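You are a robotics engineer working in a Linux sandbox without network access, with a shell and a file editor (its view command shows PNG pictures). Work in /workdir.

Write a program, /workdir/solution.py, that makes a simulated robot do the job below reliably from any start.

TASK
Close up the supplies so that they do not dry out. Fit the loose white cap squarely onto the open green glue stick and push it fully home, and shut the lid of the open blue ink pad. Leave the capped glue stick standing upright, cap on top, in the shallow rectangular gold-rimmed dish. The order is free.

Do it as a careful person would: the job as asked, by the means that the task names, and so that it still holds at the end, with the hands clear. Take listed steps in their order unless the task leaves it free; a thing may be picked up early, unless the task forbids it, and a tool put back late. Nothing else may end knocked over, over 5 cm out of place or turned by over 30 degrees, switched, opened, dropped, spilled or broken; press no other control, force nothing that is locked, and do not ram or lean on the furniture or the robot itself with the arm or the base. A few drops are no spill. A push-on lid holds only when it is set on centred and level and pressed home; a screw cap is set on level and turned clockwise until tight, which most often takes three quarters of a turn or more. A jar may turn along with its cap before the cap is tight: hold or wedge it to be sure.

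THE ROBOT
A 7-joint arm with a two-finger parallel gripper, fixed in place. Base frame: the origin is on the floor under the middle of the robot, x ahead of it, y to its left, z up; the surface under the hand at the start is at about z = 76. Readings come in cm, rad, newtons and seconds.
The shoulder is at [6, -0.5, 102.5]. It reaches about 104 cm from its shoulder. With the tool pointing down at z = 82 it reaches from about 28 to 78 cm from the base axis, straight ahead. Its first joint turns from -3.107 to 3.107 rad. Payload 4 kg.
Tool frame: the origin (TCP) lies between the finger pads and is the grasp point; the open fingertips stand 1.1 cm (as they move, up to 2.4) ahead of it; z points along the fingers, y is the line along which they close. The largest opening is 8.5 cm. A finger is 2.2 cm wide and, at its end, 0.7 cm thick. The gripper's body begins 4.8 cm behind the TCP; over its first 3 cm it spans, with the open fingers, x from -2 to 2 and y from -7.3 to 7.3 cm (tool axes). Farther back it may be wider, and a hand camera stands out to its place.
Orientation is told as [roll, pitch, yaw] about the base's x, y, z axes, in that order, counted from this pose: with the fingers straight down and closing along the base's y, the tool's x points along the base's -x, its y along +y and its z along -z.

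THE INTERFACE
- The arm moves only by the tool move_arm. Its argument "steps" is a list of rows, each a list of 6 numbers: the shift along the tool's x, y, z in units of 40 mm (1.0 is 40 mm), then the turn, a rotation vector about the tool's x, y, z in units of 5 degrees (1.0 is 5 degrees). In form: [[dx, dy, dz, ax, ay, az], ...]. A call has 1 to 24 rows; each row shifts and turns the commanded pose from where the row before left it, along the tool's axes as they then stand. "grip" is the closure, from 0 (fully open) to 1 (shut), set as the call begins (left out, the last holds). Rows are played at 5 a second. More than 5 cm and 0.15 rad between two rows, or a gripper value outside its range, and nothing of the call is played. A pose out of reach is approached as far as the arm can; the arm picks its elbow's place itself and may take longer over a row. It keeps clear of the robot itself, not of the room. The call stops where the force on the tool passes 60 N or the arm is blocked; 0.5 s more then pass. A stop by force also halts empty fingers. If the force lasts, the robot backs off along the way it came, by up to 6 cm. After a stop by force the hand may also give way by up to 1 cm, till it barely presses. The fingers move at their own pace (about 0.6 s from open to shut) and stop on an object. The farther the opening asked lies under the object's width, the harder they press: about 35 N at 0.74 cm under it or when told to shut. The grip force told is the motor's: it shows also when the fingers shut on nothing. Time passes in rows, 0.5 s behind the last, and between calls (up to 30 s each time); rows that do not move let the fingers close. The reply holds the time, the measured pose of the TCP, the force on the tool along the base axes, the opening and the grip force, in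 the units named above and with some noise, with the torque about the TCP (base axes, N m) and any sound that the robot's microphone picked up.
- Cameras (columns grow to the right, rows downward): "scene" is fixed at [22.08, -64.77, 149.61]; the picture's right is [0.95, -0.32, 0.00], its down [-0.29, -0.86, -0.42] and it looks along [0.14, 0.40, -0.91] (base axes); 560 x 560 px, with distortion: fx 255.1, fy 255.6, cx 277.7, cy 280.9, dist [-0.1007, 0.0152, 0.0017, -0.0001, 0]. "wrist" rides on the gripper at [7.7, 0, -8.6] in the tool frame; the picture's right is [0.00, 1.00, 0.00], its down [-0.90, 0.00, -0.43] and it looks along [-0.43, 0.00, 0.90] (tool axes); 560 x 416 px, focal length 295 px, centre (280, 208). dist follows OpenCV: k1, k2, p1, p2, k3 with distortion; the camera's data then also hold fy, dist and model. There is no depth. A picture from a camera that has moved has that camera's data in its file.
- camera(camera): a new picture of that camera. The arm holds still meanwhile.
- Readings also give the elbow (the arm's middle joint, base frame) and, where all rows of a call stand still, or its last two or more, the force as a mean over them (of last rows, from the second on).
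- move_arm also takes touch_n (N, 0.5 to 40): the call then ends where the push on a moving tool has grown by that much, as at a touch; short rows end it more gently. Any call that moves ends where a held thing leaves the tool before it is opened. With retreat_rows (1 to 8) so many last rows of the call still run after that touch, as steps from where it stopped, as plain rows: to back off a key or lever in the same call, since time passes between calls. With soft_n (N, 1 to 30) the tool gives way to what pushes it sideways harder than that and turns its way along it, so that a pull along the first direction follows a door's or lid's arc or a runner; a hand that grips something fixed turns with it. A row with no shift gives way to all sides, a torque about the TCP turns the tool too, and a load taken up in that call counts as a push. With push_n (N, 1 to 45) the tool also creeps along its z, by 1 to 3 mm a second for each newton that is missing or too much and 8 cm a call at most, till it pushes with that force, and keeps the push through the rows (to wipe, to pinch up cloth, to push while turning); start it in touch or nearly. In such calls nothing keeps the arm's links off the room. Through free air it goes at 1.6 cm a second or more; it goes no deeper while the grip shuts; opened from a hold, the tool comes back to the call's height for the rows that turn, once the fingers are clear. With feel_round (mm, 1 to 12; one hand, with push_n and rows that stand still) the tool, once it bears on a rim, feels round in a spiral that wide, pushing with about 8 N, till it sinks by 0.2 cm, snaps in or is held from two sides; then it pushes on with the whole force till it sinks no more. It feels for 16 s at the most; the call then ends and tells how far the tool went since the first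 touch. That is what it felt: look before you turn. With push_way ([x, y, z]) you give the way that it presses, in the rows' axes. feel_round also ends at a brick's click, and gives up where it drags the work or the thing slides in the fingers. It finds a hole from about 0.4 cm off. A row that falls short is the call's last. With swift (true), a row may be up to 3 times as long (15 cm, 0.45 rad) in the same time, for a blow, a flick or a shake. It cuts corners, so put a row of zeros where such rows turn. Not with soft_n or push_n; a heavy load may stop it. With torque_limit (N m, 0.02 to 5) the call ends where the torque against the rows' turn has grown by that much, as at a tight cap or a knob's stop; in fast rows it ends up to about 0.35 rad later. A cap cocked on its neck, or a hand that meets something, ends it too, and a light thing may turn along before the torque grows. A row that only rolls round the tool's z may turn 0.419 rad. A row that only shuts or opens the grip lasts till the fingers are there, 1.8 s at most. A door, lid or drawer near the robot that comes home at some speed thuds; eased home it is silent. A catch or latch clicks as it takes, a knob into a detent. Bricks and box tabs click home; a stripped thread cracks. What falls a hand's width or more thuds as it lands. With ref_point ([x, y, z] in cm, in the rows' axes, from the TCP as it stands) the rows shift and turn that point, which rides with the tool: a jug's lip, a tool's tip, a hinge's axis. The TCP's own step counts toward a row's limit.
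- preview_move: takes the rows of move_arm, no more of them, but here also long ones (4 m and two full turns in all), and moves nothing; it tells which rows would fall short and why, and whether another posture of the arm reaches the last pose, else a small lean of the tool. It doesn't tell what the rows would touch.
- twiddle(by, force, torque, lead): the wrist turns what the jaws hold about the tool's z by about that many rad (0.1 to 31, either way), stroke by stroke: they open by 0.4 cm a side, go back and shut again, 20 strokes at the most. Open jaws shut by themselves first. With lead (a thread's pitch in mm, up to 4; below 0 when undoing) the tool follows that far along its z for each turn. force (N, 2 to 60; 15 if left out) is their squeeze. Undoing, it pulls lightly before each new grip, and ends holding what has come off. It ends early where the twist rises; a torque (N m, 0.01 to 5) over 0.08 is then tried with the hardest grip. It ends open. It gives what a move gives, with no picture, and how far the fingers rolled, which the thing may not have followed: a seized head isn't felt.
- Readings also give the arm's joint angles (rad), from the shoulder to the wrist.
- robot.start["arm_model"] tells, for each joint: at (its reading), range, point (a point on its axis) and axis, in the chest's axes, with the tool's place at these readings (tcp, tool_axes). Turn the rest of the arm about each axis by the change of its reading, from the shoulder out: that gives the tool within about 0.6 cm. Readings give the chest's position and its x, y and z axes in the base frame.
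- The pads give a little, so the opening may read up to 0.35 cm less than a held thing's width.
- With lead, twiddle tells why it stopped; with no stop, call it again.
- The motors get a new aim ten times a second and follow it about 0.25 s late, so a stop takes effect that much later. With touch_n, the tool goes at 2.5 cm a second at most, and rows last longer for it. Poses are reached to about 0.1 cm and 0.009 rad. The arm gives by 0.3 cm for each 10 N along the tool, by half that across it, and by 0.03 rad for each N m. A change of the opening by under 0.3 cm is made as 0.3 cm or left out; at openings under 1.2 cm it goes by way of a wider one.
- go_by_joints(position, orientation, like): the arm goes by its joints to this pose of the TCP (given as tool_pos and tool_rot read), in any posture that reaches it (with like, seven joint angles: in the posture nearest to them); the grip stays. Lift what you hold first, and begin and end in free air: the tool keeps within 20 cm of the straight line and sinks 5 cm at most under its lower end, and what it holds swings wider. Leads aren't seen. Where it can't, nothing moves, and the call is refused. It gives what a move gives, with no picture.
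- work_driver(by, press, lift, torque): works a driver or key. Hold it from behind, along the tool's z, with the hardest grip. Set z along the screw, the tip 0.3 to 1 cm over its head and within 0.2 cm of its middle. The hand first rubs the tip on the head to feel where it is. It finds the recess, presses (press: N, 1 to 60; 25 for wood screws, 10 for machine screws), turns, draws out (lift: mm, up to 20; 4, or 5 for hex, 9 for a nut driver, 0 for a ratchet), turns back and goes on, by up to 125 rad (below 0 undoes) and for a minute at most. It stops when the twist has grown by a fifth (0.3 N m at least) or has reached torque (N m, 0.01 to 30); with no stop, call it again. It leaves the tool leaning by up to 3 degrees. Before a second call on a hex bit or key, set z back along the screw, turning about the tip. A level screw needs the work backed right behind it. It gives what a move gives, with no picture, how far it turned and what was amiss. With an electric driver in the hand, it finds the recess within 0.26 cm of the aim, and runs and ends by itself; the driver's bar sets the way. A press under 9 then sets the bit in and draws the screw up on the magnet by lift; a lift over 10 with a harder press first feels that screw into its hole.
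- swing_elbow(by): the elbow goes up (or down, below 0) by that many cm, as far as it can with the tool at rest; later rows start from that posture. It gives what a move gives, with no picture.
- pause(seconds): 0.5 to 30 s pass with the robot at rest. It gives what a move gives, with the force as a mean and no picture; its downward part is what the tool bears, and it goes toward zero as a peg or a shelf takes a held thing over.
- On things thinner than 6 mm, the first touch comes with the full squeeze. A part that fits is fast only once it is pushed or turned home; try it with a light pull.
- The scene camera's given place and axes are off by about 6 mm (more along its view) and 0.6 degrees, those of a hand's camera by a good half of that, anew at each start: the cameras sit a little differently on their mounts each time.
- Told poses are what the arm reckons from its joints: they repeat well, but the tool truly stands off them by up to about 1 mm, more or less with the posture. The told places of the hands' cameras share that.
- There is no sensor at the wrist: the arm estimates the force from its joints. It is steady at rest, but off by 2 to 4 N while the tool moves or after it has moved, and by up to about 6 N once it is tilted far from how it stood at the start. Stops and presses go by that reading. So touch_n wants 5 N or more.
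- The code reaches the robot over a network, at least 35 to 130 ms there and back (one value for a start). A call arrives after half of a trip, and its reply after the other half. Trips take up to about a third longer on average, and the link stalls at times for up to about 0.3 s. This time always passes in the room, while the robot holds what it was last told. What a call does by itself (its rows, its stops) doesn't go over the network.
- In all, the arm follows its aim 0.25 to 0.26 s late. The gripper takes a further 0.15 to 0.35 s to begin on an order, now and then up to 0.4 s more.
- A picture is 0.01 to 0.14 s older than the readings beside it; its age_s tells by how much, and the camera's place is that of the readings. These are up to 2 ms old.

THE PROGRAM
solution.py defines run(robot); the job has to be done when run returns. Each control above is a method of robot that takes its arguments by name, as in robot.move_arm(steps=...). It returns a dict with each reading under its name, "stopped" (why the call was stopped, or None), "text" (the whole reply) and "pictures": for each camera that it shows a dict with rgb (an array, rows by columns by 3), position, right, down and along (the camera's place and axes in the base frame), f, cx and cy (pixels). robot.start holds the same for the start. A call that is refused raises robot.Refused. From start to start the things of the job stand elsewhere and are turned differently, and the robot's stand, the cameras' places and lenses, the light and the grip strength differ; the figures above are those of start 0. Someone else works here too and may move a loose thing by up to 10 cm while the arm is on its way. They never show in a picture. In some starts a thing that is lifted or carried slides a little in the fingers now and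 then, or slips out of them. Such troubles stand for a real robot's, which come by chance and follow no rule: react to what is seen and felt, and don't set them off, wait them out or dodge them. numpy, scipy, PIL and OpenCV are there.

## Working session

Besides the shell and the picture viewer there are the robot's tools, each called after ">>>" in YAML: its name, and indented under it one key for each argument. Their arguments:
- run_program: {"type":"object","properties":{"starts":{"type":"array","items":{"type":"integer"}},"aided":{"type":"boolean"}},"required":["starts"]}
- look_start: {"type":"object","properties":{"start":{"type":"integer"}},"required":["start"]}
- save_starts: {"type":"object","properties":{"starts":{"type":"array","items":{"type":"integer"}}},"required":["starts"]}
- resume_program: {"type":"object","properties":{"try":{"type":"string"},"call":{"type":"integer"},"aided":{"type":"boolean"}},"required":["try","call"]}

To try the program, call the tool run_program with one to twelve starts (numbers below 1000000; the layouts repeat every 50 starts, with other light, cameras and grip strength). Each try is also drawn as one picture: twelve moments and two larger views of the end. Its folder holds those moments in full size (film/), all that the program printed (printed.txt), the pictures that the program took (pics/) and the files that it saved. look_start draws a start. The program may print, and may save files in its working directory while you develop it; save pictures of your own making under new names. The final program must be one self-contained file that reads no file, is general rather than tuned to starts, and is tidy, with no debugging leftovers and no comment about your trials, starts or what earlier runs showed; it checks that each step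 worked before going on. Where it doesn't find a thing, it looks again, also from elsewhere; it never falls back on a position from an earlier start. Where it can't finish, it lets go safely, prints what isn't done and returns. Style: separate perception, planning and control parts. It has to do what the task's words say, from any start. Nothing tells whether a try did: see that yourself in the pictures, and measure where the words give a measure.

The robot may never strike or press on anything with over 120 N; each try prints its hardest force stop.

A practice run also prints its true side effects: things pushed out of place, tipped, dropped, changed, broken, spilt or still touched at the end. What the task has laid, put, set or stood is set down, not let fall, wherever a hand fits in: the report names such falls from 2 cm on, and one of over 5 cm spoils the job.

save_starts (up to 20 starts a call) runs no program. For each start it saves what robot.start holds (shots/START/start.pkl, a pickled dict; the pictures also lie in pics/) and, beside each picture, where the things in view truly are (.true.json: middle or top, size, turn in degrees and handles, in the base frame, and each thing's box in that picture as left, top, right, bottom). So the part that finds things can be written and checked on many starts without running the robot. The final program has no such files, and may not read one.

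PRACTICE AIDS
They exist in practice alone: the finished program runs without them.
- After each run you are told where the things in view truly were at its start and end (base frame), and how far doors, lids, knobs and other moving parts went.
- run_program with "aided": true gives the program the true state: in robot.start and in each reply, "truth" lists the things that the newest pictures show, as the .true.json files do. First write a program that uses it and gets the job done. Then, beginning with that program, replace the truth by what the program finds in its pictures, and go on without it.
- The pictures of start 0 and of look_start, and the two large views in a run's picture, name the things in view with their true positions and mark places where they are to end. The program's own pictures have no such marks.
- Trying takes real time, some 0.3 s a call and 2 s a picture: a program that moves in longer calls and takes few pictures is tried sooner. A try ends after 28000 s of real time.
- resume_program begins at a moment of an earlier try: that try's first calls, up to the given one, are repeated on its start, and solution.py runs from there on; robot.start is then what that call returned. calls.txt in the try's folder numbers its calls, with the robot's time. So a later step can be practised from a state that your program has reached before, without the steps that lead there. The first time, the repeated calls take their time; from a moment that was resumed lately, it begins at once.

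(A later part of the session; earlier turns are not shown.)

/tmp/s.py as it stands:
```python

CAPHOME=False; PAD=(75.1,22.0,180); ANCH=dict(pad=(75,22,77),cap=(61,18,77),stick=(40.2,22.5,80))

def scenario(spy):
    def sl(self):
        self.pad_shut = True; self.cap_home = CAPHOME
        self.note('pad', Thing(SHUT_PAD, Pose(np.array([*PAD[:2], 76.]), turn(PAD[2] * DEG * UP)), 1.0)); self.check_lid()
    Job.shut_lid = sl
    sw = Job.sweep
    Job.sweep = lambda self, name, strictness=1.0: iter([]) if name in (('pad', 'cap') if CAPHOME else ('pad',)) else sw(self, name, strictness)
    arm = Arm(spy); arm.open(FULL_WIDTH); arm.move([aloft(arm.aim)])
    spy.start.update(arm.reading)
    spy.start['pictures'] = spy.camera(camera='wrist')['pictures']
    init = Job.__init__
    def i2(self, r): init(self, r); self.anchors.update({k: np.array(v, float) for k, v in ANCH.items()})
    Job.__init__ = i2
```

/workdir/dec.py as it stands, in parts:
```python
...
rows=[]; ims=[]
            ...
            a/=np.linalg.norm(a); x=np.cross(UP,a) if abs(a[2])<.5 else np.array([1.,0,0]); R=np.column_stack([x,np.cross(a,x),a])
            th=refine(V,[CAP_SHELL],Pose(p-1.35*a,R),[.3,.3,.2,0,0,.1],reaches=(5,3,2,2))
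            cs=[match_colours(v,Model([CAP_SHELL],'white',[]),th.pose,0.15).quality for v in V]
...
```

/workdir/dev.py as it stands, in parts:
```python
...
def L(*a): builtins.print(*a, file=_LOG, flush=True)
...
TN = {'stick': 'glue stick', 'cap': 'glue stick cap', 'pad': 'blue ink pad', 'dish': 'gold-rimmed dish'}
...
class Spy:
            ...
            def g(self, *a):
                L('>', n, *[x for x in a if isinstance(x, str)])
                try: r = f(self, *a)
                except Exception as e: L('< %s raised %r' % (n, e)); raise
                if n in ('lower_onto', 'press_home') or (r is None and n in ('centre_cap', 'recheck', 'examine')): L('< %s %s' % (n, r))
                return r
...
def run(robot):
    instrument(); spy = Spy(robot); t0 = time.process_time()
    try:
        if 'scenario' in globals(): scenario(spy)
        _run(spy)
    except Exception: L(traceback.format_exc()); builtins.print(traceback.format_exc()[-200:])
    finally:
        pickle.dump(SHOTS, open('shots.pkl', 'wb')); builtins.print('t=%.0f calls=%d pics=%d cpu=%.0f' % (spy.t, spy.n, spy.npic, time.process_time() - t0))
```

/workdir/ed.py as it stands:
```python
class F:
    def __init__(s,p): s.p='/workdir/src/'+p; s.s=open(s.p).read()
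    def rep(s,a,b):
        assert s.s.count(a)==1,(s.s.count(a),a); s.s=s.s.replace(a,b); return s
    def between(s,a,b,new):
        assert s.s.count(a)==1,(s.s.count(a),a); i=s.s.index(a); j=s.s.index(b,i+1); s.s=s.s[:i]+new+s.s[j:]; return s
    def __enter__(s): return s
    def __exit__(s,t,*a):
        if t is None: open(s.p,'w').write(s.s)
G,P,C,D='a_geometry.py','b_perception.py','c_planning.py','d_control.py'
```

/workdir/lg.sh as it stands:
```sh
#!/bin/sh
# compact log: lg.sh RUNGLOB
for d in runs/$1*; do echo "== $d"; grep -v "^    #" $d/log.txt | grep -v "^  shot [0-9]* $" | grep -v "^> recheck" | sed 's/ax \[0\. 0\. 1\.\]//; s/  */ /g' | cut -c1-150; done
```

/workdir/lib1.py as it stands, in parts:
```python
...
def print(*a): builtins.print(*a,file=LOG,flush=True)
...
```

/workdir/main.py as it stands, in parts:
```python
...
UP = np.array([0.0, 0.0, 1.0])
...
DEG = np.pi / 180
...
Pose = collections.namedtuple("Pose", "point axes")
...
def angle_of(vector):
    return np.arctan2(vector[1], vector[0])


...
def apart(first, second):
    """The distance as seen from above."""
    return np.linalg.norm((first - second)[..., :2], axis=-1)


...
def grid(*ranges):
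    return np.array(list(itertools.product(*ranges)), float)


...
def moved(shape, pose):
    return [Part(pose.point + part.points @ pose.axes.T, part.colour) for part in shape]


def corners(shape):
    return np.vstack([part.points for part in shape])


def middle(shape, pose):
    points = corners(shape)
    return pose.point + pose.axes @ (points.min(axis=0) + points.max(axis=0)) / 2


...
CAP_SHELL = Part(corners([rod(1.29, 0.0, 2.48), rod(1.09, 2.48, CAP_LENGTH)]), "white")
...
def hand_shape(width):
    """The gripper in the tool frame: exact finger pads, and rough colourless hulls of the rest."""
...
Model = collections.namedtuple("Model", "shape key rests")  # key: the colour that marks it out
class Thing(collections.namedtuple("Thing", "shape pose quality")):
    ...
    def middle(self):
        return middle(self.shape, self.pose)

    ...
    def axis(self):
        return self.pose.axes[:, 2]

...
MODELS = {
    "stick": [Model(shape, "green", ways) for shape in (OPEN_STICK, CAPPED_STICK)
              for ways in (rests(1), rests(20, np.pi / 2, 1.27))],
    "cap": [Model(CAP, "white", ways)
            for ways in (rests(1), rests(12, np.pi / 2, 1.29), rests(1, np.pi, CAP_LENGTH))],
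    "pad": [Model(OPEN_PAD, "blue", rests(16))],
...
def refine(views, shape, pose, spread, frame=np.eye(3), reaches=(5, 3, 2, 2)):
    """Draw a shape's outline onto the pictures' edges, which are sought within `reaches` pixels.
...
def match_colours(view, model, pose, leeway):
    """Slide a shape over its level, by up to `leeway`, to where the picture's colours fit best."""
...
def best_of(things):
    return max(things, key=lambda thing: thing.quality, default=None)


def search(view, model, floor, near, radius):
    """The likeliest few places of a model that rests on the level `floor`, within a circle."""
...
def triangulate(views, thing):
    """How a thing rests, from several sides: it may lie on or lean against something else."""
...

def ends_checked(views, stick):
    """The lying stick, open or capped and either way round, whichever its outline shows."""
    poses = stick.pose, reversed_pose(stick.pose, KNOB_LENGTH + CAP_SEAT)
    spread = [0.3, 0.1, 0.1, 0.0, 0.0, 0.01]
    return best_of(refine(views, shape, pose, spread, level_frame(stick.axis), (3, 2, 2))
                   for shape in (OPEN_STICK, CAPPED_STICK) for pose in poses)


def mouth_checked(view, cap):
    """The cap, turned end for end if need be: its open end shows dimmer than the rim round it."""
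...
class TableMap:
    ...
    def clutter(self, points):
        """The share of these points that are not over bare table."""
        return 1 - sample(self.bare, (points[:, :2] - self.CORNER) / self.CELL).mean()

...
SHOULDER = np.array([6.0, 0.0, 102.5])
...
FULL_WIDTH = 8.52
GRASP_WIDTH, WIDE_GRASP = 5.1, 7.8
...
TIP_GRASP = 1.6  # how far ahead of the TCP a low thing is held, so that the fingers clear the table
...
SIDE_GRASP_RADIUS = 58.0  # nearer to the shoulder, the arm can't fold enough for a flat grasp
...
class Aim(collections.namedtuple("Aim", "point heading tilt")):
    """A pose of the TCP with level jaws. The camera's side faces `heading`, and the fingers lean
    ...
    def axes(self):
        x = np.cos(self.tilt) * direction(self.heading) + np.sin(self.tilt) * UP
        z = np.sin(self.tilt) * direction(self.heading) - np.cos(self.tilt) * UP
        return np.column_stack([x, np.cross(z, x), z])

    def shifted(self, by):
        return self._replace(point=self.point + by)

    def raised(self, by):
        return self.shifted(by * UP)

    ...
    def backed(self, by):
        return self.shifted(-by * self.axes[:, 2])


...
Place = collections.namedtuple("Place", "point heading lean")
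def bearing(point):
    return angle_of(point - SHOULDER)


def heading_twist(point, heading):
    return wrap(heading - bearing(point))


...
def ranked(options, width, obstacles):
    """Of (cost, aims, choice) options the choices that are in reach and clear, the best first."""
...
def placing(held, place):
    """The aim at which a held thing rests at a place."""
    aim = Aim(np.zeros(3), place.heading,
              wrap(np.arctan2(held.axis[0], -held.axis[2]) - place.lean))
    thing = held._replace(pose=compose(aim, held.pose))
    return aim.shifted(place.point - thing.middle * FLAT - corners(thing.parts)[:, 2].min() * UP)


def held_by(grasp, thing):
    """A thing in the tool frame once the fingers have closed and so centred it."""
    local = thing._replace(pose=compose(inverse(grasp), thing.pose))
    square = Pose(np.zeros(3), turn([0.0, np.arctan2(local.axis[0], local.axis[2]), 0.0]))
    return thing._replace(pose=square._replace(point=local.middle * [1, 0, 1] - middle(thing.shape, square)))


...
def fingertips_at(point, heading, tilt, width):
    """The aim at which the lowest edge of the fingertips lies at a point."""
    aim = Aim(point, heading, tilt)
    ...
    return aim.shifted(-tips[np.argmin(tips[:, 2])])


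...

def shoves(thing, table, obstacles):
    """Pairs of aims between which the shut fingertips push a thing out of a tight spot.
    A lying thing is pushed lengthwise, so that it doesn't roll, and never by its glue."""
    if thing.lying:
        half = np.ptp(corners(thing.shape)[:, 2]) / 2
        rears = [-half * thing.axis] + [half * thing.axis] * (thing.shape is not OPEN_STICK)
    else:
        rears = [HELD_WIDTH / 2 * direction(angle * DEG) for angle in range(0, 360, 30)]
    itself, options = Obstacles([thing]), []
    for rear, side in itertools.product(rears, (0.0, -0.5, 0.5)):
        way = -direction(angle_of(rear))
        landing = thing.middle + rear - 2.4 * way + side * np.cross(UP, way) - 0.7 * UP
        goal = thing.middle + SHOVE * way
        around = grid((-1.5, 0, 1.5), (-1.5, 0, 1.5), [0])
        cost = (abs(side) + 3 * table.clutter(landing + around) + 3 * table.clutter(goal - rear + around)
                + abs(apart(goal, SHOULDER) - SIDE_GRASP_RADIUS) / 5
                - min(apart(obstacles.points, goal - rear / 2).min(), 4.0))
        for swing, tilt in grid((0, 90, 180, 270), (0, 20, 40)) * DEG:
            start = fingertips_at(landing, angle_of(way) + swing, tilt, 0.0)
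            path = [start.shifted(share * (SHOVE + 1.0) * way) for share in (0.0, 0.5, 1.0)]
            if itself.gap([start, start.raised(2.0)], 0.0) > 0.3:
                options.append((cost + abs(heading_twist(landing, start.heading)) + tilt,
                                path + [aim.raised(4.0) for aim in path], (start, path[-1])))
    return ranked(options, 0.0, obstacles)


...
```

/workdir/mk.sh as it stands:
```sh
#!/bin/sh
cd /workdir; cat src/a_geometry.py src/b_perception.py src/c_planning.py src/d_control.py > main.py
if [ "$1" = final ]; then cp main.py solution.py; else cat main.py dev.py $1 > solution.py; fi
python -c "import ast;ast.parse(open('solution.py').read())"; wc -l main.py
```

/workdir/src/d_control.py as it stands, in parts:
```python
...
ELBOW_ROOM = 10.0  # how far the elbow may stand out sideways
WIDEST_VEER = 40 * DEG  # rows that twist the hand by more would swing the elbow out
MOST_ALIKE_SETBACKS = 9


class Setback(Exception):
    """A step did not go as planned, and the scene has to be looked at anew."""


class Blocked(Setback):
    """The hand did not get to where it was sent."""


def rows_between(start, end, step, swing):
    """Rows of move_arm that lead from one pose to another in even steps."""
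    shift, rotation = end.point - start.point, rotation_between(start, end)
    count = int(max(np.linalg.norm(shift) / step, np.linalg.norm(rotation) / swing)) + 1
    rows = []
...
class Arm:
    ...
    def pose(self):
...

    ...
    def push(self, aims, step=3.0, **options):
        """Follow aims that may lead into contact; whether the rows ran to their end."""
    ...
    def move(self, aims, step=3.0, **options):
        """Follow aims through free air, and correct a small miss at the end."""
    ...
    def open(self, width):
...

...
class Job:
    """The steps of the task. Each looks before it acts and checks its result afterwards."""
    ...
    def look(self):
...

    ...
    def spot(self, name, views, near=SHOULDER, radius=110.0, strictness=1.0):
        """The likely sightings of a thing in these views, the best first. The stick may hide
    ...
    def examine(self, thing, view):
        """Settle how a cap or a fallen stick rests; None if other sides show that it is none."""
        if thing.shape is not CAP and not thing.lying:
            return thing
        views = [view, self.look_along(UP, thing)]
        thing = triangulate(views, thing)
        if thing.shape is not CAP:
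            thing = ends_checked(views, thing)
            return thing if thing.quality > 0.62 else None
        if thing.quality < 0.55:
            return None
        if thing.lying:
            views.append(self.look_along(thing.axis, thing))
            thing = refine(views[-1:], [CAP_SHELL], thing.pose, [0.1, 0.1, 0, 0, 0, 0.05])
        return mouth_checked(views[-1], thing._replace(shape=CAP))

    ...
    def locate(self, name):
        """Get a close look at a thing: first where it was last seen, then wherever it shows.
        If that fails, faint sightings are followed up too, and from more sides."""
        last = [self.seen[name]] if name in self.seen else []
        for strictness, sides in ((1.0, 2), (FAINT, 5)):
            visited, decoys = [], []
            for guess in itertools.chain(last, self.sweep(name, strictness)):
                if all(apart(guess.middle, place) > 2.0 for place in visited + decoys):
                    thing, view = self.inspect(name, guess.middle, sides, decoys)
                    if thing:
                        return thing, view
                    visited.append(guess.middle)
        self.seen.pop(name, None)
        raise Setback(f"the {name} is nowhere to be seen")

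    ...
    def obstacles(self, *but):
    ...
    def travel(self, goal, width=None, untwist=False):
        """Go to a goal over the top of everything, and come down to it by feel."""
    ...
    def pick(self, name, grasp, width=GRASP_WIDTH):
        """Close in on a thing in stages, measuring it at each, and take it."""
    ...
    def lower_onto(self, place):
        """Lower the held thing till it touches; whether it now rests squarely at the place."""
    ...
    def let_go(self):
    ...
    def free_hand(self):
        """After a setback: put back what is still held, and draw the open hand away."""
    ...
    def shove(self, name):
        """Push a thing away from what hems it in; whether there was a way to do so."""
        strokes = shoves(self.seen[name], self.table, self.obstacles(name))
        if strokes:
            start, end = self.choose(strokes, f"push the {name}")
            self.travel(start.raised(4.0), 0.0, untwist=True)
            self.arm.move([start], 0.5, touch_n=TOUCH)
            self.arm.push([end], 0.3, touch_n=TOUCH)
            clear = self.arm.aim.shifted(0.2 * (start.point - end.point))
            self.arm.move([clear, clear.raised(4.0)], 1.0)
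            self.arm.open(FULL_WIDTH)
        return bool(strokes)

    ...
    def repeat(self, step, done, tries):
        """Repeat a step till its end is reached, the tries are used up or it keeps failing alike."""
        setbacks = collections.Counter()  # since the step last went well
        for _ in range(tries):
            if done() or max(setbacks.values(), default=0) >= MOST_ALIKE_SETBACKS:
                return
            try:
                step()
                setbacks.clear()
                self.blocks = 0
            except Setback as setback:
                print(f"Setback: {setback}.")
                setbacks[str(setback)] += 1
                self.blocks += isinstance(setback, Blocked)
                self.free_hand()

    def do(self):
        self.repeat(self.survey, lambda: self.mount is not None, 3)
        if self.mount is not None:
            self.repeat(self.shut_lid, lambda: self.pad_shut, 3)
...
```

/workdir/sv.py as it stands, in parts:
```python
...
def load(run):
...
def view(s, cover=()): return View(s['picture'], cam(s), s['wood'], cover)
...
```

```bash
cd /workdir; export OMP_NUM_THREADS=1; python - <<'E'
s=open('dec.py').read()
i=s.index("            th=refine(V"); 
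s=s[:i]+'''            V=V[:2]; g=best_of(t for mo in MODELS['cap'] for t in search(V[0],mo,76.0,p,2.5))
            if not g: continue
            th=triangulate(V,g)
            cs=[match_colours(v,Model([CAP_SHELL],'white',[]),th.pose,0.15).quality for v in V]
            c2=[match_colours(v,MODELS['cap'][0],mouth_checked(V[-1],th).pose,0.15).quality for v in V]
            rows.append((k,a[2])); print(k,f[5:-8],th.middle.round(1),round(th.axis[2]),'guess %.2f tri %.2f'%(g.quality,th.quality),np.round(cs,2),np.round(c2,2),flush=True)
'''
open('dec.py','w').write(s)
E
timeout 570 python -u dec.py > o1.txt; sort o1.txt
```

```text
F 038_start248 [ 35.1 -32.3  77.4] 0 guess 0.43 tri 0.70 [0.45 0.46] [0.59 0.46]
F 038_start248 [ 35.1 -32.3  77.4] 0 guess 0.44 tri 0.67 [0.44 0.46] [0.59 0.46]
F 038_start248 [ 35.1 -32.3  77.4] 0 guess 0.44 tri 0.67 [0.46 0.46] [0.61 0.46]
F 038_start248 [ 35.2 -27.7  78.1] 0 guess 0.42 tri 0.68 [0.49 0.45] [0.49 0.45]
F 038_start248 [ 35.2 -32.4  77.9] 0 guess 0.46 tri 0.77 [0.42 0.43] [0.42 0.43]
F 038_start248 [ 35.2 -32.5  77.3] 0 guess 0.44 tri 0.68 [0.41 0.48] [0.41 0.62]
F 038_start248 [ 35.2 -32.5  77.3] 0 guess 0.44 tri 0.68 [0.42 0.48] [0.42 0.62]
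F 038_start248 [ 79.1 -23.6  77.3] 0 guess 0.48 tri 0.84 [0.42 0.43] [0.62 0.43]
F 038_start248 [ 79.1 -23.7  77.7] 0 guess 0.45 tri 0.86 [0.4 0.4] [0.4 0.4]
F 038_start248 [ 79.3 -23.8  78. ] 0 guess 0.49 tri 0.79 [0.41 0.4 ] [0.41 0.4 ]
F 038_start248 [ 79.5 -23.9  77.3] 0 guess 0.51 tri 0.87 [0.41 0.41] [0.41 0.41]
F 038_start248 [ 79.8 -23.9  77.3] 0 guess 0.44 tri 0.95 [0.31 0.37] [0.24 0.37]
F 038_start248 [ 79.9 -23.9  77.3] 0 guess 0.46 tri 0.95 [0.33 0.37] [0.24 0.37]
F 038_start248 [71.2 19.6 77.3] 0 guess 0.42 tri 0.73 [0.37 0.46] [0.37 0.46]
F 038_start248 [71.2 19.6 77.3] 0 guess 0.43 tri 0.75 [0.38 0.46] [0.38 0.46]
F 038_start248 [71.2 19.7 77.4] 0 guess 0.45 tri 0.74 [0.39 0.46] [0.39 0.46]
F 038_start248 [71.3 19.6 77.4] 0 guess 0.42 tri 0.74 [0.37 0.45] [0.37 0.45]
F 038_start248 [71.3 19.6 78. ] 0 guess 0.45 tri 0.73 [0.43 0.46] [0.43 0.46]
F 038_start248 [71.3 19.6 78.1] 0 guess 0.46 tri 0.75 [0.44 0.47] [0.44 0.47]
F 038_start248 [71.3 19.7 78.1] 0 guess 0.45 tri 0.75 [0.43 0.48] [0.43 0.48]
F 038_start248 [71.4 19.6 78.4] 0 guess 0.44 tri 0.71 [0.43 0.46] [0.43 0.46]
F 038_start248 [71.4 19.6 78.5] 0 guess 0.43 tri 0.75 [0.43 0.45] [0.43 0.45]
T 020_start12 [47.2  7.1 77.3] 0 guess 0.85 tri 0.99 [0.86 0.69] [0.86 0.69]
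T 020_start12 [61.  17.9 77.4] 1 guess 0.68 tri 0.93 [0.8  0.88] [0.8  0.88]
T 020_start12 [61.2  7.1 77.3] 0 guess 0.47 tri 1.00 [0.86 0.91] [0.79 0.88]
T 020_start12 [63.8 17.8 77.4] 1 guess 0.69 tri 0.91 [0.81 0.86] [0.81 0.86]
T 020_start12 [64.  15.8 77.3] 0 guess 0.69 tri 0.94 [0.89 0.93] [0.79 0.93]
T 020_start13 [60.9 17.9 77.4] 1 guess 0.88 tri 0.98 [0.89 0.84] [0.89 0.84]
T 020_start23 [ 47.9 -16.8  77.4] 1 guess 0.91 tri 1.00 [0.91 0.85] [0.91 0.85]
T 020_start23 [ 55.9 -30.4  77.4] 1 guess 0.59 tri 0.93 [0.72 0.89] [0.72 0.89]
T 020_start26 [61.  18.  77.4] 1 guess 0.73 tri 0.94 [0.86 0.93] [0.86 0.93]
T 020_start37 [ 45.3 -29.4  77.3] 0 guess 0.95 tri 1.00 [0.92 0.89] [0.92 0.89]
T 020_start41 [ 55.  -38.7  77.4] -1 guess 0.52 tri 0.94 [0.56 0.57] [0.59 0.69]
T 020_start41 [ 59.1 -32.3  77. ] 0 guess 0.44 tri 0.91 [0.73 0.86] [0.58 0.86]
T 020_start41 [ 60.4 -28.1  77.3] 0 guess 0.61 tri 0.91 [0.78 0.85] [0.78 0.85]
T 021_start21 [ 33.1 -21.2  77.3] 0 guess 0.93 tri 1.00 [0.94 0.94] [0.94 0.94]
T 021_start21 [ 57.4 -41.   77.3] 0 guess 0.68 tri 0.89 [0.85 0.93] [0.64 0.93]
T 031_start204 [39.8 11.6 77.4] 1 guess 0.74 tri 1.00 [0.68 0.46] [0.76 0.76]
T 031_start204 [48.4 25.7 77.3] 0 guess 0.86 tri 0.98 [0.9  0.84] [0.9  0.84]
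T 031_start204 [63.9 16.1 77.3] 0 guess 0.71 tri 0.94 [0.84 0.91] [0.76 0.91]
T 031_start204 [64.4 15.7 77.3] 0 guess 0.69 tri 0.95 [0.87 0.97] [0.75 0.97]
T 031_start204 [67.8 17.  77.4] -1 guess 0.48 tri 0.93 [0.41 0.61] [0.56 0.69]
```

```bash
cd /workdir; python - <<'E'
from ed import *
with F(P) as f:
    f.rep('''def ends_checked(views, stick):''','''def stands_out(views, cap):
    """Whether a cap shows as white against its surroundings, as a corner of a label does not."""
    shell = Model([CAP_SHELL], "white", [])
    return cap.quality * max(match_colours(view, shell, cap.pose, 0.15).quality for view in views) > 0.4


def ends_checked(views, stick):''')
with F(D) as f:
    f.rep('''        if thing.quality < 0.55:
            return None
''','''        if not stands_out(views, thing):
            return None
''')
    f.rep('WIDEST_VEER = 40 * DEG','WIDEST_VEER = 33 * DEG')
    f.rep('MOST_ALIKE_SETBACKS = 9\n','')
    f.rep('''    """A step did not go as planned, and the scene has to be looked at anew."""
''','''    """A step did not go as planned, and the scene has to be looked at anew."""
    patience = 9  # after so many alike the step is given up
''')
    f.rep('''    """The hand did not get to where it was sent."""
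''','''    """The hand did not get to where it was sent."""


class Missing(Setback):
    """A search of the whole table did not find a thing."""
    patience = 2
''')
    f.rep('raise Setback(f"the {name} is nowhere to be seen")','raise Missing(f"the {name} is nowhere to be seen")')
    f.rep('''            if done() or max(setbacks.values(), default=0) >= MOST_ALIKE_SETBACKS:
                return
''','''            if done():
                return
''')
    f.rep('''                setbacks[str(setback)] += 1
                self.blocks += isinstance(setback, Blocked)
                self.free_hand()
''','''                self.blocks += isinstance(setback, Blocked)
                self.free_hand()
                setbacks[str(setback)] += 1
                if setbacks[str(setback)] >= setback.patience:
                    return
''')
E
./mk.sh; cat > dec2.py <<'E'
from sv import *
import re
out=[]
for f in sorted(glob.glob('runs/0[123]*/log.txt')):
    if int(f[5:8])<13: continue
    S=None; st=''; last=None; shots=[]
    for l in open(f):
        if l.startswith('>'):
            st=l.split()[1]
            if st=='examine': shots=[last]
        m=re.match(r'  shot (\d+)',l)
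        if m: last=int(m.group(1)); shots.append(last)
        m=re.search(r'note cap cap q([\d.]+) mid \[(.*?)\] ax \[(.*?)\] TRUE (\[.*?\])',l)
        if m and st=='examine' and len(shots)>1:
            p=np.array(m.group(2).split(),float); a=np.array(m.group(3).split(),float); t=np.array(eval(m.group(4)))
            if np.linalg.norm((p-t)[:2])>2 or a[2]<.9: continue
            S=S or pickle.load(open(f[:-7]+'shots.pkl','rb'))
            V=[view(S[i],moved(hand_shape(S[i]['width']),Pose(*S[i]['tool']))) for i in shots]
            th=refine(V,[CAP_SHELL],Pose(p-1.35*UP,np.eye(3)),[.3,.3,0,0,0,0],reaches=(5,3,2,2))
            out.append(th.quality*max(match_colours(v,Model([CAP_SHELL],'white',[]),th.pose,0.15).quality for v in V))
print(len(out),np.sort(out).round(2)[:12])
E
OMP_NUM_THREADS=1 timeout 500 python dec2.py
cat > sc_pad.py <<'E'

def scenario(spy):
    rng = np.random.default_rng(int(spy.start['pictures']['wrist']['rgb'].sum()))
    state = dict(done=False)
    sl = Job.shut_lid
    def g(self):
        sl(self)
        if state['done']: return
        state['done'] = True
        kind = KINDS[int(rng.integers(len(KINDS)))]; name = kind.split('_')[0]
        pad = self.seen['pad']; thing, _ = self.locate(name)
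        obs = self.obstacles(name); opts = []
        for (ax, half, length) in ((0, 5.2, 3.7), (1, 3.75, 5.2)):
            for sg in (-1, 1):
                out = sg * pad.pose.axes[:, ax]; along = np.cross(UP, out)
                edge = pad.pose.point + half * out + rng.uniform(-.4, .4) * length * along
                if ax == 1 and sg == 1: edge = edge + 0.9 * out
                point = edge + 5.0 * out
                if self.table.clutter(point + grid((-3, 0, 3), (-3, 0, 3), [0]) + 2 * out) > .35: continue
                for hd in (angle_of(along), angle_of(-along)):
                    for tilt in ((0,) if kind == 'cap_up' else (60,)):
                        pt = thing.middle if name == 'cap' else thing.pose.point + 4.6 * UP
                        for sw in (0, 30, -30):
                            grasp = Aim(pt, bearing(pt) + sw * DEG, tilt * DEG).backed(TIP_GRASP)
                            place = Place(point, hd, 0.0 if kind == 'cap_up' else np.pi / 2)
                            aim = placing(held_by(grasp, thing), place)
                            opts.append((rng.uniform(0, 1.5) + abs(sw) / 20 + abs(heading_twist(point, hd)) / 3, [grasp, grasp.backed(8), aim, aim.backed(6), aim.raised(8)], (grasp, place, edge, out, along)))
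        ch = ranked(opts, GRASP_WIDTH, obs)
        if not ch: builtins.print('no set-up for', kind); return
        grasp, place, edge, out, along = ch[0]; builtins.print('set-up', kind)
        self.pick(name, grasp); self.lower_onto(place); self.let_go()
        self.arm.move([self.arm.aim.raised(5)])
        self.look(); t = np.array(self.robot.truth[TN[name]]['centre']); t[2] = 76
        skew = rng.uniform(-2.5, 2.5) * (name == 'stick')
        st = [fingertips_at(t + 3.6 * out + skew * along + .5 * UP, angle_of(out) + k * np.pi / 2, tl * DEG, 0.0) for tl in (0, 15, 30) for k in range(4)]
        st = min(filter(reachable, st), key=lambda a: abs(heading_twist(a.point, a.heading)) + a.tilt)
        lead = max((corners(moved(hand_shape(0.0), Pose(*st[:1], st.axes)))[corners(moved(hand_shape(0.0), Pose(*st[:1], st.axes)))[:, 2] < 78] - edge) @ -out)
        self.travel(st.raised(5), 0.0, True); self.arm.move([st], .6)
        self.arm.push([st.shifted((lead + 2.75) * out)], .12); self.arm.push([self.arm.aim.shifted(.8 * out), self.arm.aim.shifted(.8 * out).raised(6)], .5)
        self.arm.open(FULL_WIDTH); L('SETUP DONE', kind, 'edge', edge, 'out', out)
    Job.shut_lid = g
E
(echo; echo "KINDS=['stick','cap_lying','cap_up']"; cat sc_pad.py) > /tmp/s.py; ./mk.sh /tmp/s.py
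```

```text
1708 main.py
49 [0.63 0.71 0.73 0.74 0.74 0.75 0.75 0.77 0.78 0.79 0.79 0.79]
1708 main.py
```

>>> run_program:
  starts: [301,302,303,304]
  aided: true

```text
start 301: the program ran to its end; ended at 713 s after 269 calls; force stops 0; side effects: none; picture: runs/039_start301/film.png
truly, at the start (base frame, cm): glue stick middle [33.5, 16.9, 80.1], turned 77.0 degrees; blue ink pad lid middle [75.0, 16.3, 80.5], turned to 110.1 degrees (shut 0.0, open 150.0); gold-rimmed dish middle [85.7, -35.9, 77.1], turned 180.0 degrees; white chipboard tag middle [44.0, -6.0, 76.1], turned 171.0 degrees; brown chipboard tag middle [54.0, -6.0, 76.1], turned -173.0 degrees; glue stick cap middle [61.0, 18.0, 77.3], turned 180.0 degrees; red marker cap middle [64.5, -2.0, 76.8], turned 166.0 degrees; red marker middle [65.9, 3.1, 76.8], turned 166.0 degrees; memories stamp middle [45.0, -18.0, 77.5], turned 175.0 degrees; crepe glue eraser middle [33.0, -15.0, 76.5], turned -168.0 degrees; hello stamp middle [55.0, -18.0, 77.5], turned -176.0 degrees; pencil middle [66.0, -18.0, 76.4], turned -92.0 degrees; gold button middle [76.1, -2.8, 76.8], turned -146.0 degrees; gold button middle [77.1, -3.5, 77.1], turned -27.0 degrees; gold button middle [74.8, -8.7, 76.8], turned -61.0 degrees; gold button middle [76.9, -4.7, 76.8], turned -112.0 degrees
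truly, at the end (base frame, cm): glue stick middle [85.5, -37.5, 80.8], turned 21.0 degrees; blue ink pad lid middle [75.2, 22.1, 77.6], turned to -0.0 degrees (shut 0.0, open 150.0); gold-rimmed dish middle [85.7, -35.9, 77.1], turned 180.0 degrees; ball-tipped scoring stylus middle [67.1, -36.0, 76.4], turned 68.0 degrees; glue stick cap middle [85.5, -37.5, 84.6], turned -130.0 degrees; pencil middle [66.0, -18.0, 76.4], turned -92.0 degrees; camper card middle [81.7, -24.7, 76.6], its own corners [[85.8, -19.8, 76.5], [78.2, -19.3, 76.7], [77.6, -29.5, 76.5], [85.1, -30.0, 76.4]], 100% lying open; card with little trees middle [82.2, -25.4, 76.5], its own corners [[86.1, -20.3, 76.4], [78.5, -20.3, 76.6], [78.4, -30.4, 76.3], [86.0, -30.5, 76.3]], 100% lying open; peach striped card middle [83.1, -25.2, 76.3], its own corners [[86.8, -20.0, 76.3], [79.3, -20.1, 76.6], [79.4, -30.3, 76.3], [86.9, -30.2, 76.3]], 100% lying open; gold diamond charm middle [83.8, -33.2, 76.8], turned -155.0 degrees; width stop middle [86.4, -27.3, 78.0], slid to 0.0 (shut 0.0, open 9.0); hello stamp middle [55.0, -18.0, 77.5], turned -176.0 degrees; black offcut middle [81.9, -15.6, 76.6], its own corners [[84.7, -10.7, 76.4], [76.4, -14.5, 76.3], [79.1, -20.5, 76.5], [87.4, -16.8, 76.5]], 100% lying open; gold aeroplane middle [87.8, -34.1, 76.8], turned -158.0 degrees; gold button middle [74.8, -8.7, 76.8], turned -61.0 degrees; bead cup middle [68.0, -53.0, 79.3], turned 180.0 degrees
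truly, parts that move: blue ink pad lid turns from 0 (shut) to 150 (open) degrees: 110.1 at the start, -0 to 110.1 on the way, -0 at the end; red ink pad lid turns from 0 (shut) to 150 (open) degrees: -0 at the start, -0 to -0 on the way, -0 at the end; spray cleaner trigger turns from 0 (shut) to 20 (open) degrees: -0 at the start, -0 to -0 on the way, -0 at the end; daylight lamp switch rocker turns from -7 (shut) to 7 (open) degrees: 7 at the start, 7 to 7 on the way, 7 at the end; top left embellishment cabinet drawer slides from 0 (shut) to 125 (open) mm: 0 at the start, 0 to 0 on the way, 0 at the end; middle left embellishment cabinet drawer slides from 0 (shut) to 125 (open) mm: 0 at the start, 0 to 0 on the way, 0 at the end; bottom left embellishment cabinet drawer slides from 0 (shut) to 125 (open) mm: 0 at the start, 0 to 0 on the way, 0 at the end; trimmer rail turns from 0 (shut) to 100 (open) degrees: -0 at the start, -0 to -0 on the way, -0 at the end
set-up cap_up
Done.
t=713 calls=269 pics=58 cpu=268

start 302: the program ran to its end; ended at 407 s after 185 calls; force stops 0; side effects: none; picture: runs/039_start302/film.png
truly, at the start (base frame, cm): glue stick middle [57.4, 12.3, 80.1], turned -67.0 degrees; blue ink pad lid middle [75.0, 16.3, 80.5], turned to 110.1 degrees (shut 0.0, open 150.0); gold-rimmed dish middle [85.7, -35.8, 77.1], turned 180.0 degrees; glue stick cap middle [61.0, 18.0, 77.3], turned -180.0 degrees
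truly, at the end (base frame, cm): glue stick middle [85.1, -37.3, 80.8], turned -91.0 degrees; blue ink pad lid middle [75.1, 22.2, 77.6], turned to -0.0 degrees (shut 0.0, open 150.0); gold-rimmed dish middle [85.7, -35.8, 77.1], turned 180.0 degrees; ball-tipped scoring stylus middle [67.1, -36.0, 76.4], turned 68.0 degrees; glue stick cap middle [85.1, -37.3, 84.6], turned -114.0 degrees; pencil middle [66.0, -18.0, 76.4], turned -92.0 degrees; camper card middle [81.7, -24.6, 76.6], its own corners [[85.8, -19.8, 76.5], [78.2, -19.3, 76.7], [77.6, -29.5, 76.5], [85.1, -30.0, 76.4]], 100% lying open; card with little trees middle [82.2, -25.4, 76.5], its own corners [[86.1, -20.3, 76.4], [78.5, -20.2, 76.6], [78.4, -30.4, 76.3], [86.0, -30.5, 76.3]], 100% lying open; peach striped card middle [83.1, -25.2, 76.3], its own corners [[86.8, -20.0, 76.3], [79.3, -20.1, 76.6], [79.4, -30.3, 76.3], [87.0, -30.2, 76.3]], 100% lying open; gold diamond charm middle [83.8, -33.1, 76.8], turned -155.0 degrees; width stop middle [86.4, -27.3, 78.0], slid to 0.0 (shut 0.0, open 9.0); hello stamp middle [55.0, -18.0, 77.5], turned -176.0 degrees; black offcut middle [81.9, -15.6, 76.6], its own corners [[84.7, -10.7, 76.4], [76.4, -14.5, 76.3], [79.1, -20.5, 76.5], [87.5, -16.7, 76.5]], 100% lying open; gold aeroplane middle [87.8, -34.1, 76.8], turned -158.0 degrees; gold button middle [74.8, -8.6, 76.8], turned -61.0 degrees; clear charm box middle [77.2, -6.5, 77.6], turned 168.0 degrees
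truly, parts that move: blue ink pad lid turns from 0 (shut) to 150 (open) degrees: 110.1 at the start, -0 to 110.1 on the way, -0 at the end; red ink pad lid turns from 0 (shut) to 150 (open) degrees: -0 at the start, -0 to -0 on the way, -0 at the end; spray cleaner trigger turns from 0 (shut) to 20 (open) degrees: -0 at the start, -0 to -0 on the way, -0 at the end; daylight lamp switch rocker turns from -7 (shut) to 7 (open) degrees: 7 at the start, 7 to 7 on the way, 7 at the end; top left embellishment cabinet drawer slides from 0 (shut) to 125 (open) mm: 0 at the start, 0 to 0 on the way, 0 at the end; middle left embellishment cabinet drawer slides from 0 (shut) to 125 (open) mm: 0 at the start, 0 to 0 on the way, 0 at the end; bottom left embellishment cabinet drawer slides from 0 (shut) to 125 (open) mm: 0 at the start, 0 to 0 on the way, 0 at the end; bottom middle embellishment cabinet drawer slides from 0 (shut) to 125 (open) mm: 0 at the start, 0 to 0 on the way, 0 at the end
set-up cap_up
Done.
t=407 calls=185 pics=37 cpu=99

start 303: the program ran to its end; ended at 241 s after 116 calls; force stops 0; side effects: none; picture: runs/039_start303/film.png
truly, at the start (base frame, cm): glue stick middle [45.1, -16.5, 80.1], turned -149.0 degrees; blue ink pad lid middle [64.6, -41.5, 80.5], turned to 110.1 degrees (shut 0.0, open 150.0); gold-rimmed dish middle [35.2, -85.9, 77.1], turned 135.0 degrees; memories stamp middle [19.1, -44.5, 77.5], turned 130.0 degrees; red ink pad lid middle [6.5, -48.7, 77.6], turned to -0.0 degrees (shut 0.0, open 150.0); red ink pad middle [6.4, -48.8, 76.7], turned 135.0 degrees; crepe glue eraser middle [12.7, -33.9, 76.5], turned 147.0 degrees; hello stamp middle [26.2, -51.6, 77.5], turned 139.0 degrees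; white chipboard tag middle [26.9, -35.4, 76.1], turned 126.0 degrees; brown chipboard tag middle [33.9, -42.4, 76.1], turned 142.0 degrees; spray cleaner middle [-14.8, -60.1, 89.5], turned -25.0 degrees; daylight lamp switch rocker middle [-17.6, -68.6, 106.3], turned to 7.0 degrees (shut -7.0, open 7.0); pencil middle [33.9, -59.4, 76.4], turned -137.0 degrees; wooden wheel middle [-28.4, -43.8, 99.0], turned 175.0 degrees; top left embellishment cabinet drawer middle [-29.2, -47.0, 108.5], slid to 0.0 (shut 0.0, open 12.5); ball-tipped scoring stylus middle [22.0, -72.9, 76.4], turned 23.0 degrees
truly, at the end (base frame, cm): glue stick middle [33.9, -86.7, 80.8], turned 160.0 degrees; blue ink pad lid middle [68.8, -37.5, 77.6], turned to -0.0 degrees (shut 0.0, open 150.0); gold-rimmed dish middle [35.2, -85.9, 77.1], turned 135.0 degrees; ball-tipped scoring stylus middle [22.0, -72.9, 76.4], turned 23.0 degrees; glue stick cap middle [33.9, -86.7, 84.6], turned 93.0 degrees; pencil middle [33.9, -59.4, 76.4], turned -137.0 degrees; camper card middle [40.4, -75.2, 76.6], its own corners [[46.7, -74.7, 76.5], [41.7, -69.0, 76.7], [34.0, -75.7, 76.5], [39.0, -81.4, 76.4]], 100% lying open; card with little trees middle [40.2, -76.1, 76.5], its own corners [[46.5, -75.2, 76.4], [41.2, -69.8, 76.6], [33.9, -76.9, 76.3], [39.2, -82.4, 76.3]], 100% lying open; peach striped card middle [41.0, -76.6, 76.3], its own corners [[47.3, -75.6, 76.3], [41.8, -70.3, 76.6], [34.7, -77.5, 76.3], [40.1, -82.9, 76.3]], 100% lying open; gold diamond charm middle [35.8, -82.7, 76.8], turned 160.0 degrees; width stop middle [41.8, -80.4, 78.0], slid to 0.0 (shut 0.0, open 9.0); black offcut middle [46.9, -69.0, 76.6], its own corners [[52.3, -67.5, 76.4], [43.8, -64.3, 76.3],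 [41.4, -70.4, 76.5], [50.0, -73.7, 76.5]], 100% lying open; hello stamp middle [26.2, -51.6, 77.5], turned 139.0 degrees; gold aeroplane middle [38.0, -86.2, 76.8], turned 157.0 degrees; clear charm box middle [50.0, -59.1, 77.6], turned 123.0 degrees; gold button middle [50.0, -59.4, 76.8], turned -123.0 degrees
truly, parts that move: blue ink pad lid turns from 0 (shut) to 150 (open) degrees: 110.1 at the start, -0 to 110.1 on the way, -0 at the end; red ink pad lid turns from 0 (shut) to 150 (open) degrees: -0 at the start, -0 to -0 on the way, -0 at the end; daylight lamp switch rocker turns from -7 (shut) to 7 (open) degrees: 7 at the start, 7 to 7 on the way, 7 at the end; top left embellishment cabinet drawer slides from 0 (shut) to 125 (open) mm: 0 at the start, 0 to 0 on the way, 0 at the end; trimmer rail turns from 0 (shut) to 100 (open) degrees: -0 at the start, -0 to -0 on the way, -0 at the end; width stop slides from 0 (shut) to 90 (open) mm: 0 at the start, 0 to 0 on the way, 0 at the end
no set-up for stick
Done.
t=240 calls=116 pics=26 cpu=76

start 304: the program ran to its end; ended at 425 s after 194 calls; force stops 0; side effects: none; picture: runs/039_start304/film.png
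truly, at the start (base frame, cm): glue stick middle [32.8, 2.1, 80.1], turned 17.0 degrees; blue ink pad lid middle [75.0, 16.3, 80.5], turned to 110.1 degrees (shut 0.0, open 150.0); gold-rimmed dish middle [85.7, -35.8, 77.1], turned 180.0 degrees; glue stick cap middle [61.0, 18.0, 77.3], turned -180.0 degrees
truly, at the end (base frame, cm): glue stick middle [85.3, -37.5, 80.8], turned 5.0 degrees; blue ink pad lid middle [75.1, 22.2, 77.6], turned to -0.0 degrees (shut 0.0, open 150.0); gold-rimmed dish middle [85.7, -35.8, 77.1], turned 180.0 degrees; ball-tipped scoring stylus middle [67.1, -36.0, 76.4], turned 68.0 degrees; glue stick cap middle [85.3, -37.5, 84.6], turned -138.0 degrees; pencil middle [66.0, -18.0, 76.4], turned -92.0 degrees; camper card middle [81.7, -24.6, 76.6], its own corners [[85.8, -19.8, 76.5], [78.2, -19.3, 76.7], [77.6, -29.5, 76.5], [85.1, -30.0, 76.4]], 100% lying open; card with little trees middle [82.2, -25.4, 76.5], its own corners [[86.1, -20.3, 76.4], [78.5, -20.2, 76.6], [78.4, -30.4, 76.3], [86.0, -30.5, 76.3]], 100% lying open; peach striped card middle [83.1, -25.2, 76.3], its own corners [[86.8, -20.0, 76.3], [79.3, -20.1, 76.6], [79.4, -30.3, 76.3], [87.0, -30.2, 76.3]], 100% lying open; gold diamond charm middle [83.8, -33.1, 76.8], turned -155.0 degrees; width stop middle [86.4, -27.3, 78.0], slid to 0.0 (shut 0.0, open 9.0); hello stamp middle [55.0, -18.0, 77.5], turned -176.0 degrees; black offcut middle [81.9, -15.6, 76.6], its own corners [[84.7, -10.7, 76.4], [76.4, -14.5, 76.3], [79.1, -20.5, 76.5], [87.5, -16.7, 76.5]], 100% lying open; gold aeroplane middle [87.8, -34.1, 76.8], turned -158.0 degrees; bead cup middle [68.0, -53.0, 79.3], turned -180.0 degrees; clear charm box middle [77.2, -6.5, 77.6],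 turned 168.0 degrees
truly, parts that move: blue ink pad lid turns from 0 (shut) to 150 (open) degrees: 110.1 at the start, -0 to 110.1 on the way, -0 at the end; red ink pad lid turns from 0 (shut) to 150 (open) degrees: -0 at the start, -0 to -0 on the way, -0 at the end; spray cleaner trigger turns from 0 (shut) to 20 (open) degrees: -0 at the start, -0 to -0 on the way, -0 at the end; daylight lamp switch rocker turns from -7 (shut) to 7 (open) degrees: 7 at the start, 7 to 7 on the way, 7 at the end; top left embellishment cabinet drawer slides from 0 (shut) to 125 (open) mm: 0 at the start, 0 to 0 on the way, 0 at the end; middle left embellishment cabinet drawer slides from 0 (shut) to 125 (open) mm: 0 at the start, 0 to 0 on the way, 0 at the end; bottom left embellishment cabinet drawer slides from 0 (shut) to 125 (open) mm: 0 at the start, 0 to 0 on the way, 0 at the end; bottom middle embellishment cabinet drawer slides from 0 (shut) to 125 (open) mm: 0 at the start, 0 to 0 on the way, 0 at the end
set-up cap_up
Done.
t=425 calls=194 pics=39 cpu=105
```

```bash
cd /workdir; ./lg.sh 039_start301 | sed -n '/SETUP/,/press_home/p' | head -80; for s in 302 304; do ./lg.sh 039_start$s | sed -n '/SETUP/,/hover/p' | head -30; done; python elb.py 039 | head -12; grep REFUSED runs/039*/log.txt
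```

```text
SETUP DONE cap_up edge [69.84993278 21.69182443 76. ] out [-0.99999874 -0.00158486 -0. ]
> locate stick
> examine
 note stick open q0.60 mid [33.61 16.86 80.15] TRUE [33.5, 16.9, 80.1] tilt 0
> locate cap
> examine
 note cap cap q0.94 mid [68.58 21.74 77.35] TRUE [68.6, 21.7, 77.3] tilt 0
> fit_cap
> shove cap
> locate stick
> examine
 note stick open q0.62 mid [33.58 16.84 80.15] TRUE [33.5, 16.9, 80.1] tilt 0
> locate cap
> examine
 note cap cap q0.91 mid [68.82 17.54 77.35] TRUE [68.8, 17.6, 77.3] tilt 0
> fit_cap
> shove cap
> locate stick
> examine
 note stick open q0.58 mid [33.63 16.88 80.15] TRUE [33.5, 16.9, 80.1] tilt 0
> locate cap
> examine
 note cap cap q0.92 mid [65.17 19.76 77.35] TRUE [65.2, 19.8, 77.3] tilt 0
> fit_cap
> pick cap
 note cap cap q0.77 mid [65.17 19.81 77.35] TRUE [65.2, 19.8, 77.3] tilt 0
 note cap cap q0.81 mid [65.15 19.79 77.35] TRUE [65.2, 19.8, 77.3] tilt 0
> hover_over_stick
 shot 44 held cap q0.57 mid [32.58 16.38 87.97] ax [ 0. -0.01 1. ] TRUE [32.6, 16.4, 87.9] tilt 0
 note stick open q0.49 mid [33.58 16.92 80.15] TRUE [33.5, 16.9, 80.1] tilt 0
> centre_cap
 shot 45 held cap q0.49 mid [33.49 17.08 86.33] ax [ 0. -0.01 1. ] TRUE [33.5, 17.1, 86.3] tilt 0
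 note stick open q0.95 mid [33.45 16.84 80.15] TRUE [33.5, 16.9, 80.1] tilt 0
 shot 46 held cap q0.47 mid [33.52 16.85 86.36] ax [ 0. -0.01 1. ] TRUE [33.6, 16.9, 86.3] tilt 0
 note stick open q0.96 mid [33.45 16.82 80.15] TRUE [33.5, 16.9, 80.1] tilt 0
> press_home
SETUP DONE cap_up edge [69.71278523 22.93323805 76. ] out [-9.99999889e-01 -4.71391501e-04 -0.00000000e+00]
> locate stick
> examine
 note stick open q0.62 mid [57.28 12.36 80.15] TRUE [57.4, 12.3, 80.1] tilt 0
> locate cap
> examine
 note cap cap q0.91 mid [68.25 23.03 77.35] TRUE [68.3, 23.0, 77.3] tilt 0
> fit_cap
> shove cap
> locate stick
> examine
 note stick open q0.60 mid [57.23 12.3 80.15] TRUE [57.4, 12.3, 80.1] tilt 0
> locate cap
> examine
 note cap cap q0.93 mid [68.84 26.93 77.35] TRUE [69.0, 27.0, 77.3] tilt 0
> fit_cap
> pick cap
 note cap cap q0.71 mid [68.95 26.98 77.35] TRUE [69.0, 27.0, 77.3] tilt 0
 note cap cap q0.63 mid [68.94 26.96 77.35] TRUE [69.0, 27.0, 77.3] tilt 0
> hover_over_stick
SETUP DONE cap_up edge [69.69596609 20.81061223 76. ] out [-9.99999647e-01 8.40164597e-04 -0.00000000e+00]
> locate stick
> examine
 note stick open q0.53 mid [32.76 2.02 80.15] TRUE [32.8, 2.1, 80.1] tilt 0
> locate cap
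> examine
 note cap cap q0.87 mid [68.22 20.76 77.35] TRUE [68.3, 20.8, 77.3] tilt 0
> fit_cap
> shove cap
> locate stick
> examine
 note stick open q0.50 mid [32.81 1.99 80.15] TRUE [32.8, 2.1, 80.1] tilt 0
> locate cap
> examine
 note cap cap q0.93 mid [68.96 17.03 77.35] TRUE [69.1, 17.2, 77.3] tilt 0
> fit_cap
> shove cap
> locate stick
> examine
 note stick open q0.50 mid [32.81 1.98 80.15] TRUE [32.8, 2.1, 80.1] tilt 0
> locate cap
> examine
 note cap cap q0.91 mid [65.32 19.37 77.35] TRUE [65.4, 19.5, 77.3] tilt 0
> fit_cap
> pick cap
 note cap cap q0.83 mid [65.37 19.41 77.35] TRUE [65.4, 19.5, 77.3] tilt 0
 note cap cap q0.84 mid [65.37 19.48 77.35] TRUE [65.4, 19.5, 77.3] tilt 0
> hover_over_stick
509 fk err [0.36509999 0.95134523]
0 5 451 [0.  0.3 2.5 5.3]
5 15 5 [-1.1  1.2  2.4  2.5]
15 25 7 [0.3 1.7 2.3 2.4]
25 35 4 [2.3 2.6 2.7 2.7]
after joints [0.2 0.4 0.5 0.5]
all [0.3 1.8 4.1 8.7]
('039_start302', 37, 'move', '> examine') [ 2.  0. 10.] [ 8. -0. 12.] [ 0.71  0.49  0.59  1.68 -0.38  0.86  0.33]
('039_start303', 34, 'move', '> locate stick') [-3. -0. 45.] [ 9. -0. 10.] [ 0.01  0.55  0.72  1.27 -0.3   1.62  0.28]
('039_start301', 249, 'move', '> locate dish') [ 0.  0. 60.] [ 4. -1. 61.] [-0.3   0.74  0.2   2.04  0.12 -0.7  -0.21]
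('039_start303', 97, 'move', '> locate dish') [ 0. -0. 60.] [ 4.  0. 60.] [-1.1   0.78  0.2   1.92  0.14 -0.6  -0.23]
('039_start301', 123, 'move', '> locate cap') [ 1.  0. 45.] [-3.  0. 45.] [ 0.05  0.35 -0.29  2.3  -0.3  -0.3   0.34]
```

```bash
cd /workdir; python - <<'E'
from ed import *
with F(C) as f:
    f.rep('def shoves(thing, table, obstacles):','def shoves(thing, table, anchors, obstacles):')
    f.rep('''    """Pairs of aims between which the shut fingertips push a thing out of a tight spot.
    A lying thing is pushed lengthwise, so that it doesn't roll, and never by its glue."""''',
'''    """Pairs of aims between which the shut fingertips push a thing out of a tight spot, best inward
    on the table. A lying thing is pushed lengthwise, so that it doesn't roll, and never by its glue."""''')
    f.rep('''                + abs(apart(goal, SHOULDER) - SIDE_GRASP_RADIUS) / 5
''','''                + apart(goal, np.mean(anchors, axis=0)) / 3
''')
with F(D) as f:
    f.rep('''        strokes = shoves(self.seen[name], self.table, self.obstacles(name))''','''        strokes = shoves(self.seen[name], self.table, list(self.anchors.values()), self.obstacles(name))''')
s=open('sc_pad.py').read()
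s=s.replace("    Job.shut_lid = g\n","    Job.shut_lid = g\n    def stop(self): raise SystemError('enough')\n    Job.fit_cap = stop\n")
s=s.replace("for tilt in ((0,) if kind == 'cap_up' else (60,)):","for tilt in ((0,) if kind == 'cap_up' else (60, 70)):").replace("> .35: continue","> .5: continue").replace("(0, 30, -30)","(0, 30, -30, 55, -55)")
open('sc_pad.py','w').write(s)
s=open('dev.py').read()
s=s.replace("builtins.print(traceback.format_exc()[-200:])","builtins.print(traceback.format_exc()[-200:] if 'enough' not in traceback.format_exc()[-30:] else 'enough')")
open('dev.py','w').write(s)
import json,glob
for s in range(50):
    for f in glob.glob('/workdir/shots/%d/pics/000_scene.true.json'%s):
        d=json.load(open(f))
        for t in (d if isinstance(d,list) else d.get('things',[])):
            if t['name']=='glue stick': print(s,t['centre'][:2],round(((t['centre'][0]-6)**2+t['centre'][1]**2)**.5),end='; ')
E
(echo; echo "KINDS=['stick','stick','cap_lying']"; cat sc_pad.py) > /tmp/s.py; ./mk.sh /tmp/s.py
```

```text
0 [65.4, -24.7] 64; 1 [33.5, 16.9] 32; 2 [57.4, 12.3] 53; 3 [45.1, -16.5] 42; 4 [32.8, 2.1] 27; 5 [40.1, 26.9] 43; 6 [55.7, -20.9] 54; 7 [40.3, 6.4] 35; 8 [53.1, 9.7] 48; 9 [50.0, 35.4] 56; 10 [30.7, 13.8] 28; 11 [48.6, -22.9] 48; 12 [49.0, 2.4] 43; 13 [59.8, 10.7] 55; 14 [43.5, 11.2] 39; 15 [47.4, -15.1] 44; 16 [50.1, -11.4] 46; 17 [49.1, 25.0] 50; 18 [45.7, 14.5] 42; 19 [32.4, 10.8] 29; 20 [48.9, -35.5] 56; 21 [59.0, -44.7] 69; 22 [43.9, 17.1] 42; 23 [46.0, -11.5] 42; 24 [44.0, -19.9] 43; 25 [55.1, 17.4] 52; 26 [48.3, 31.0] 52; 27 [53.4, 25.9] 54; 28 [50.1, 24.0] 50; 29 [49.6, -13.9] 46; 30 [39.1, 8.8] 34; 31 [40.5, 13.6] 37; 32 [58.9, 4.3] 53; 33 [42.7, 8.7] 38; 34 [33.7, 19.3] 34; 35 [37.1, -24.9] 40; 36 [51.3, -12.7] 47; 37 [35.6, -27.6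] 40; 38 [34.5, -32.2] 43; 39 [34.6, 5.1] 29; 40 [28.5, -26.1] 34; 41 [72.3, -29.2] 72; 42 [55.8, -20.9] 54; 43 [44.2, 28.7] 48; 44 [36.7, 0.9] 31; 45 [50.8, 30.0] 54; 46 [45.4, 3.7] 40; 47 [63.4, -15.8] 60; 48 [40.2, 22.5] 41; 49 [61.8, -26.0] 62; 1708 main.py
```

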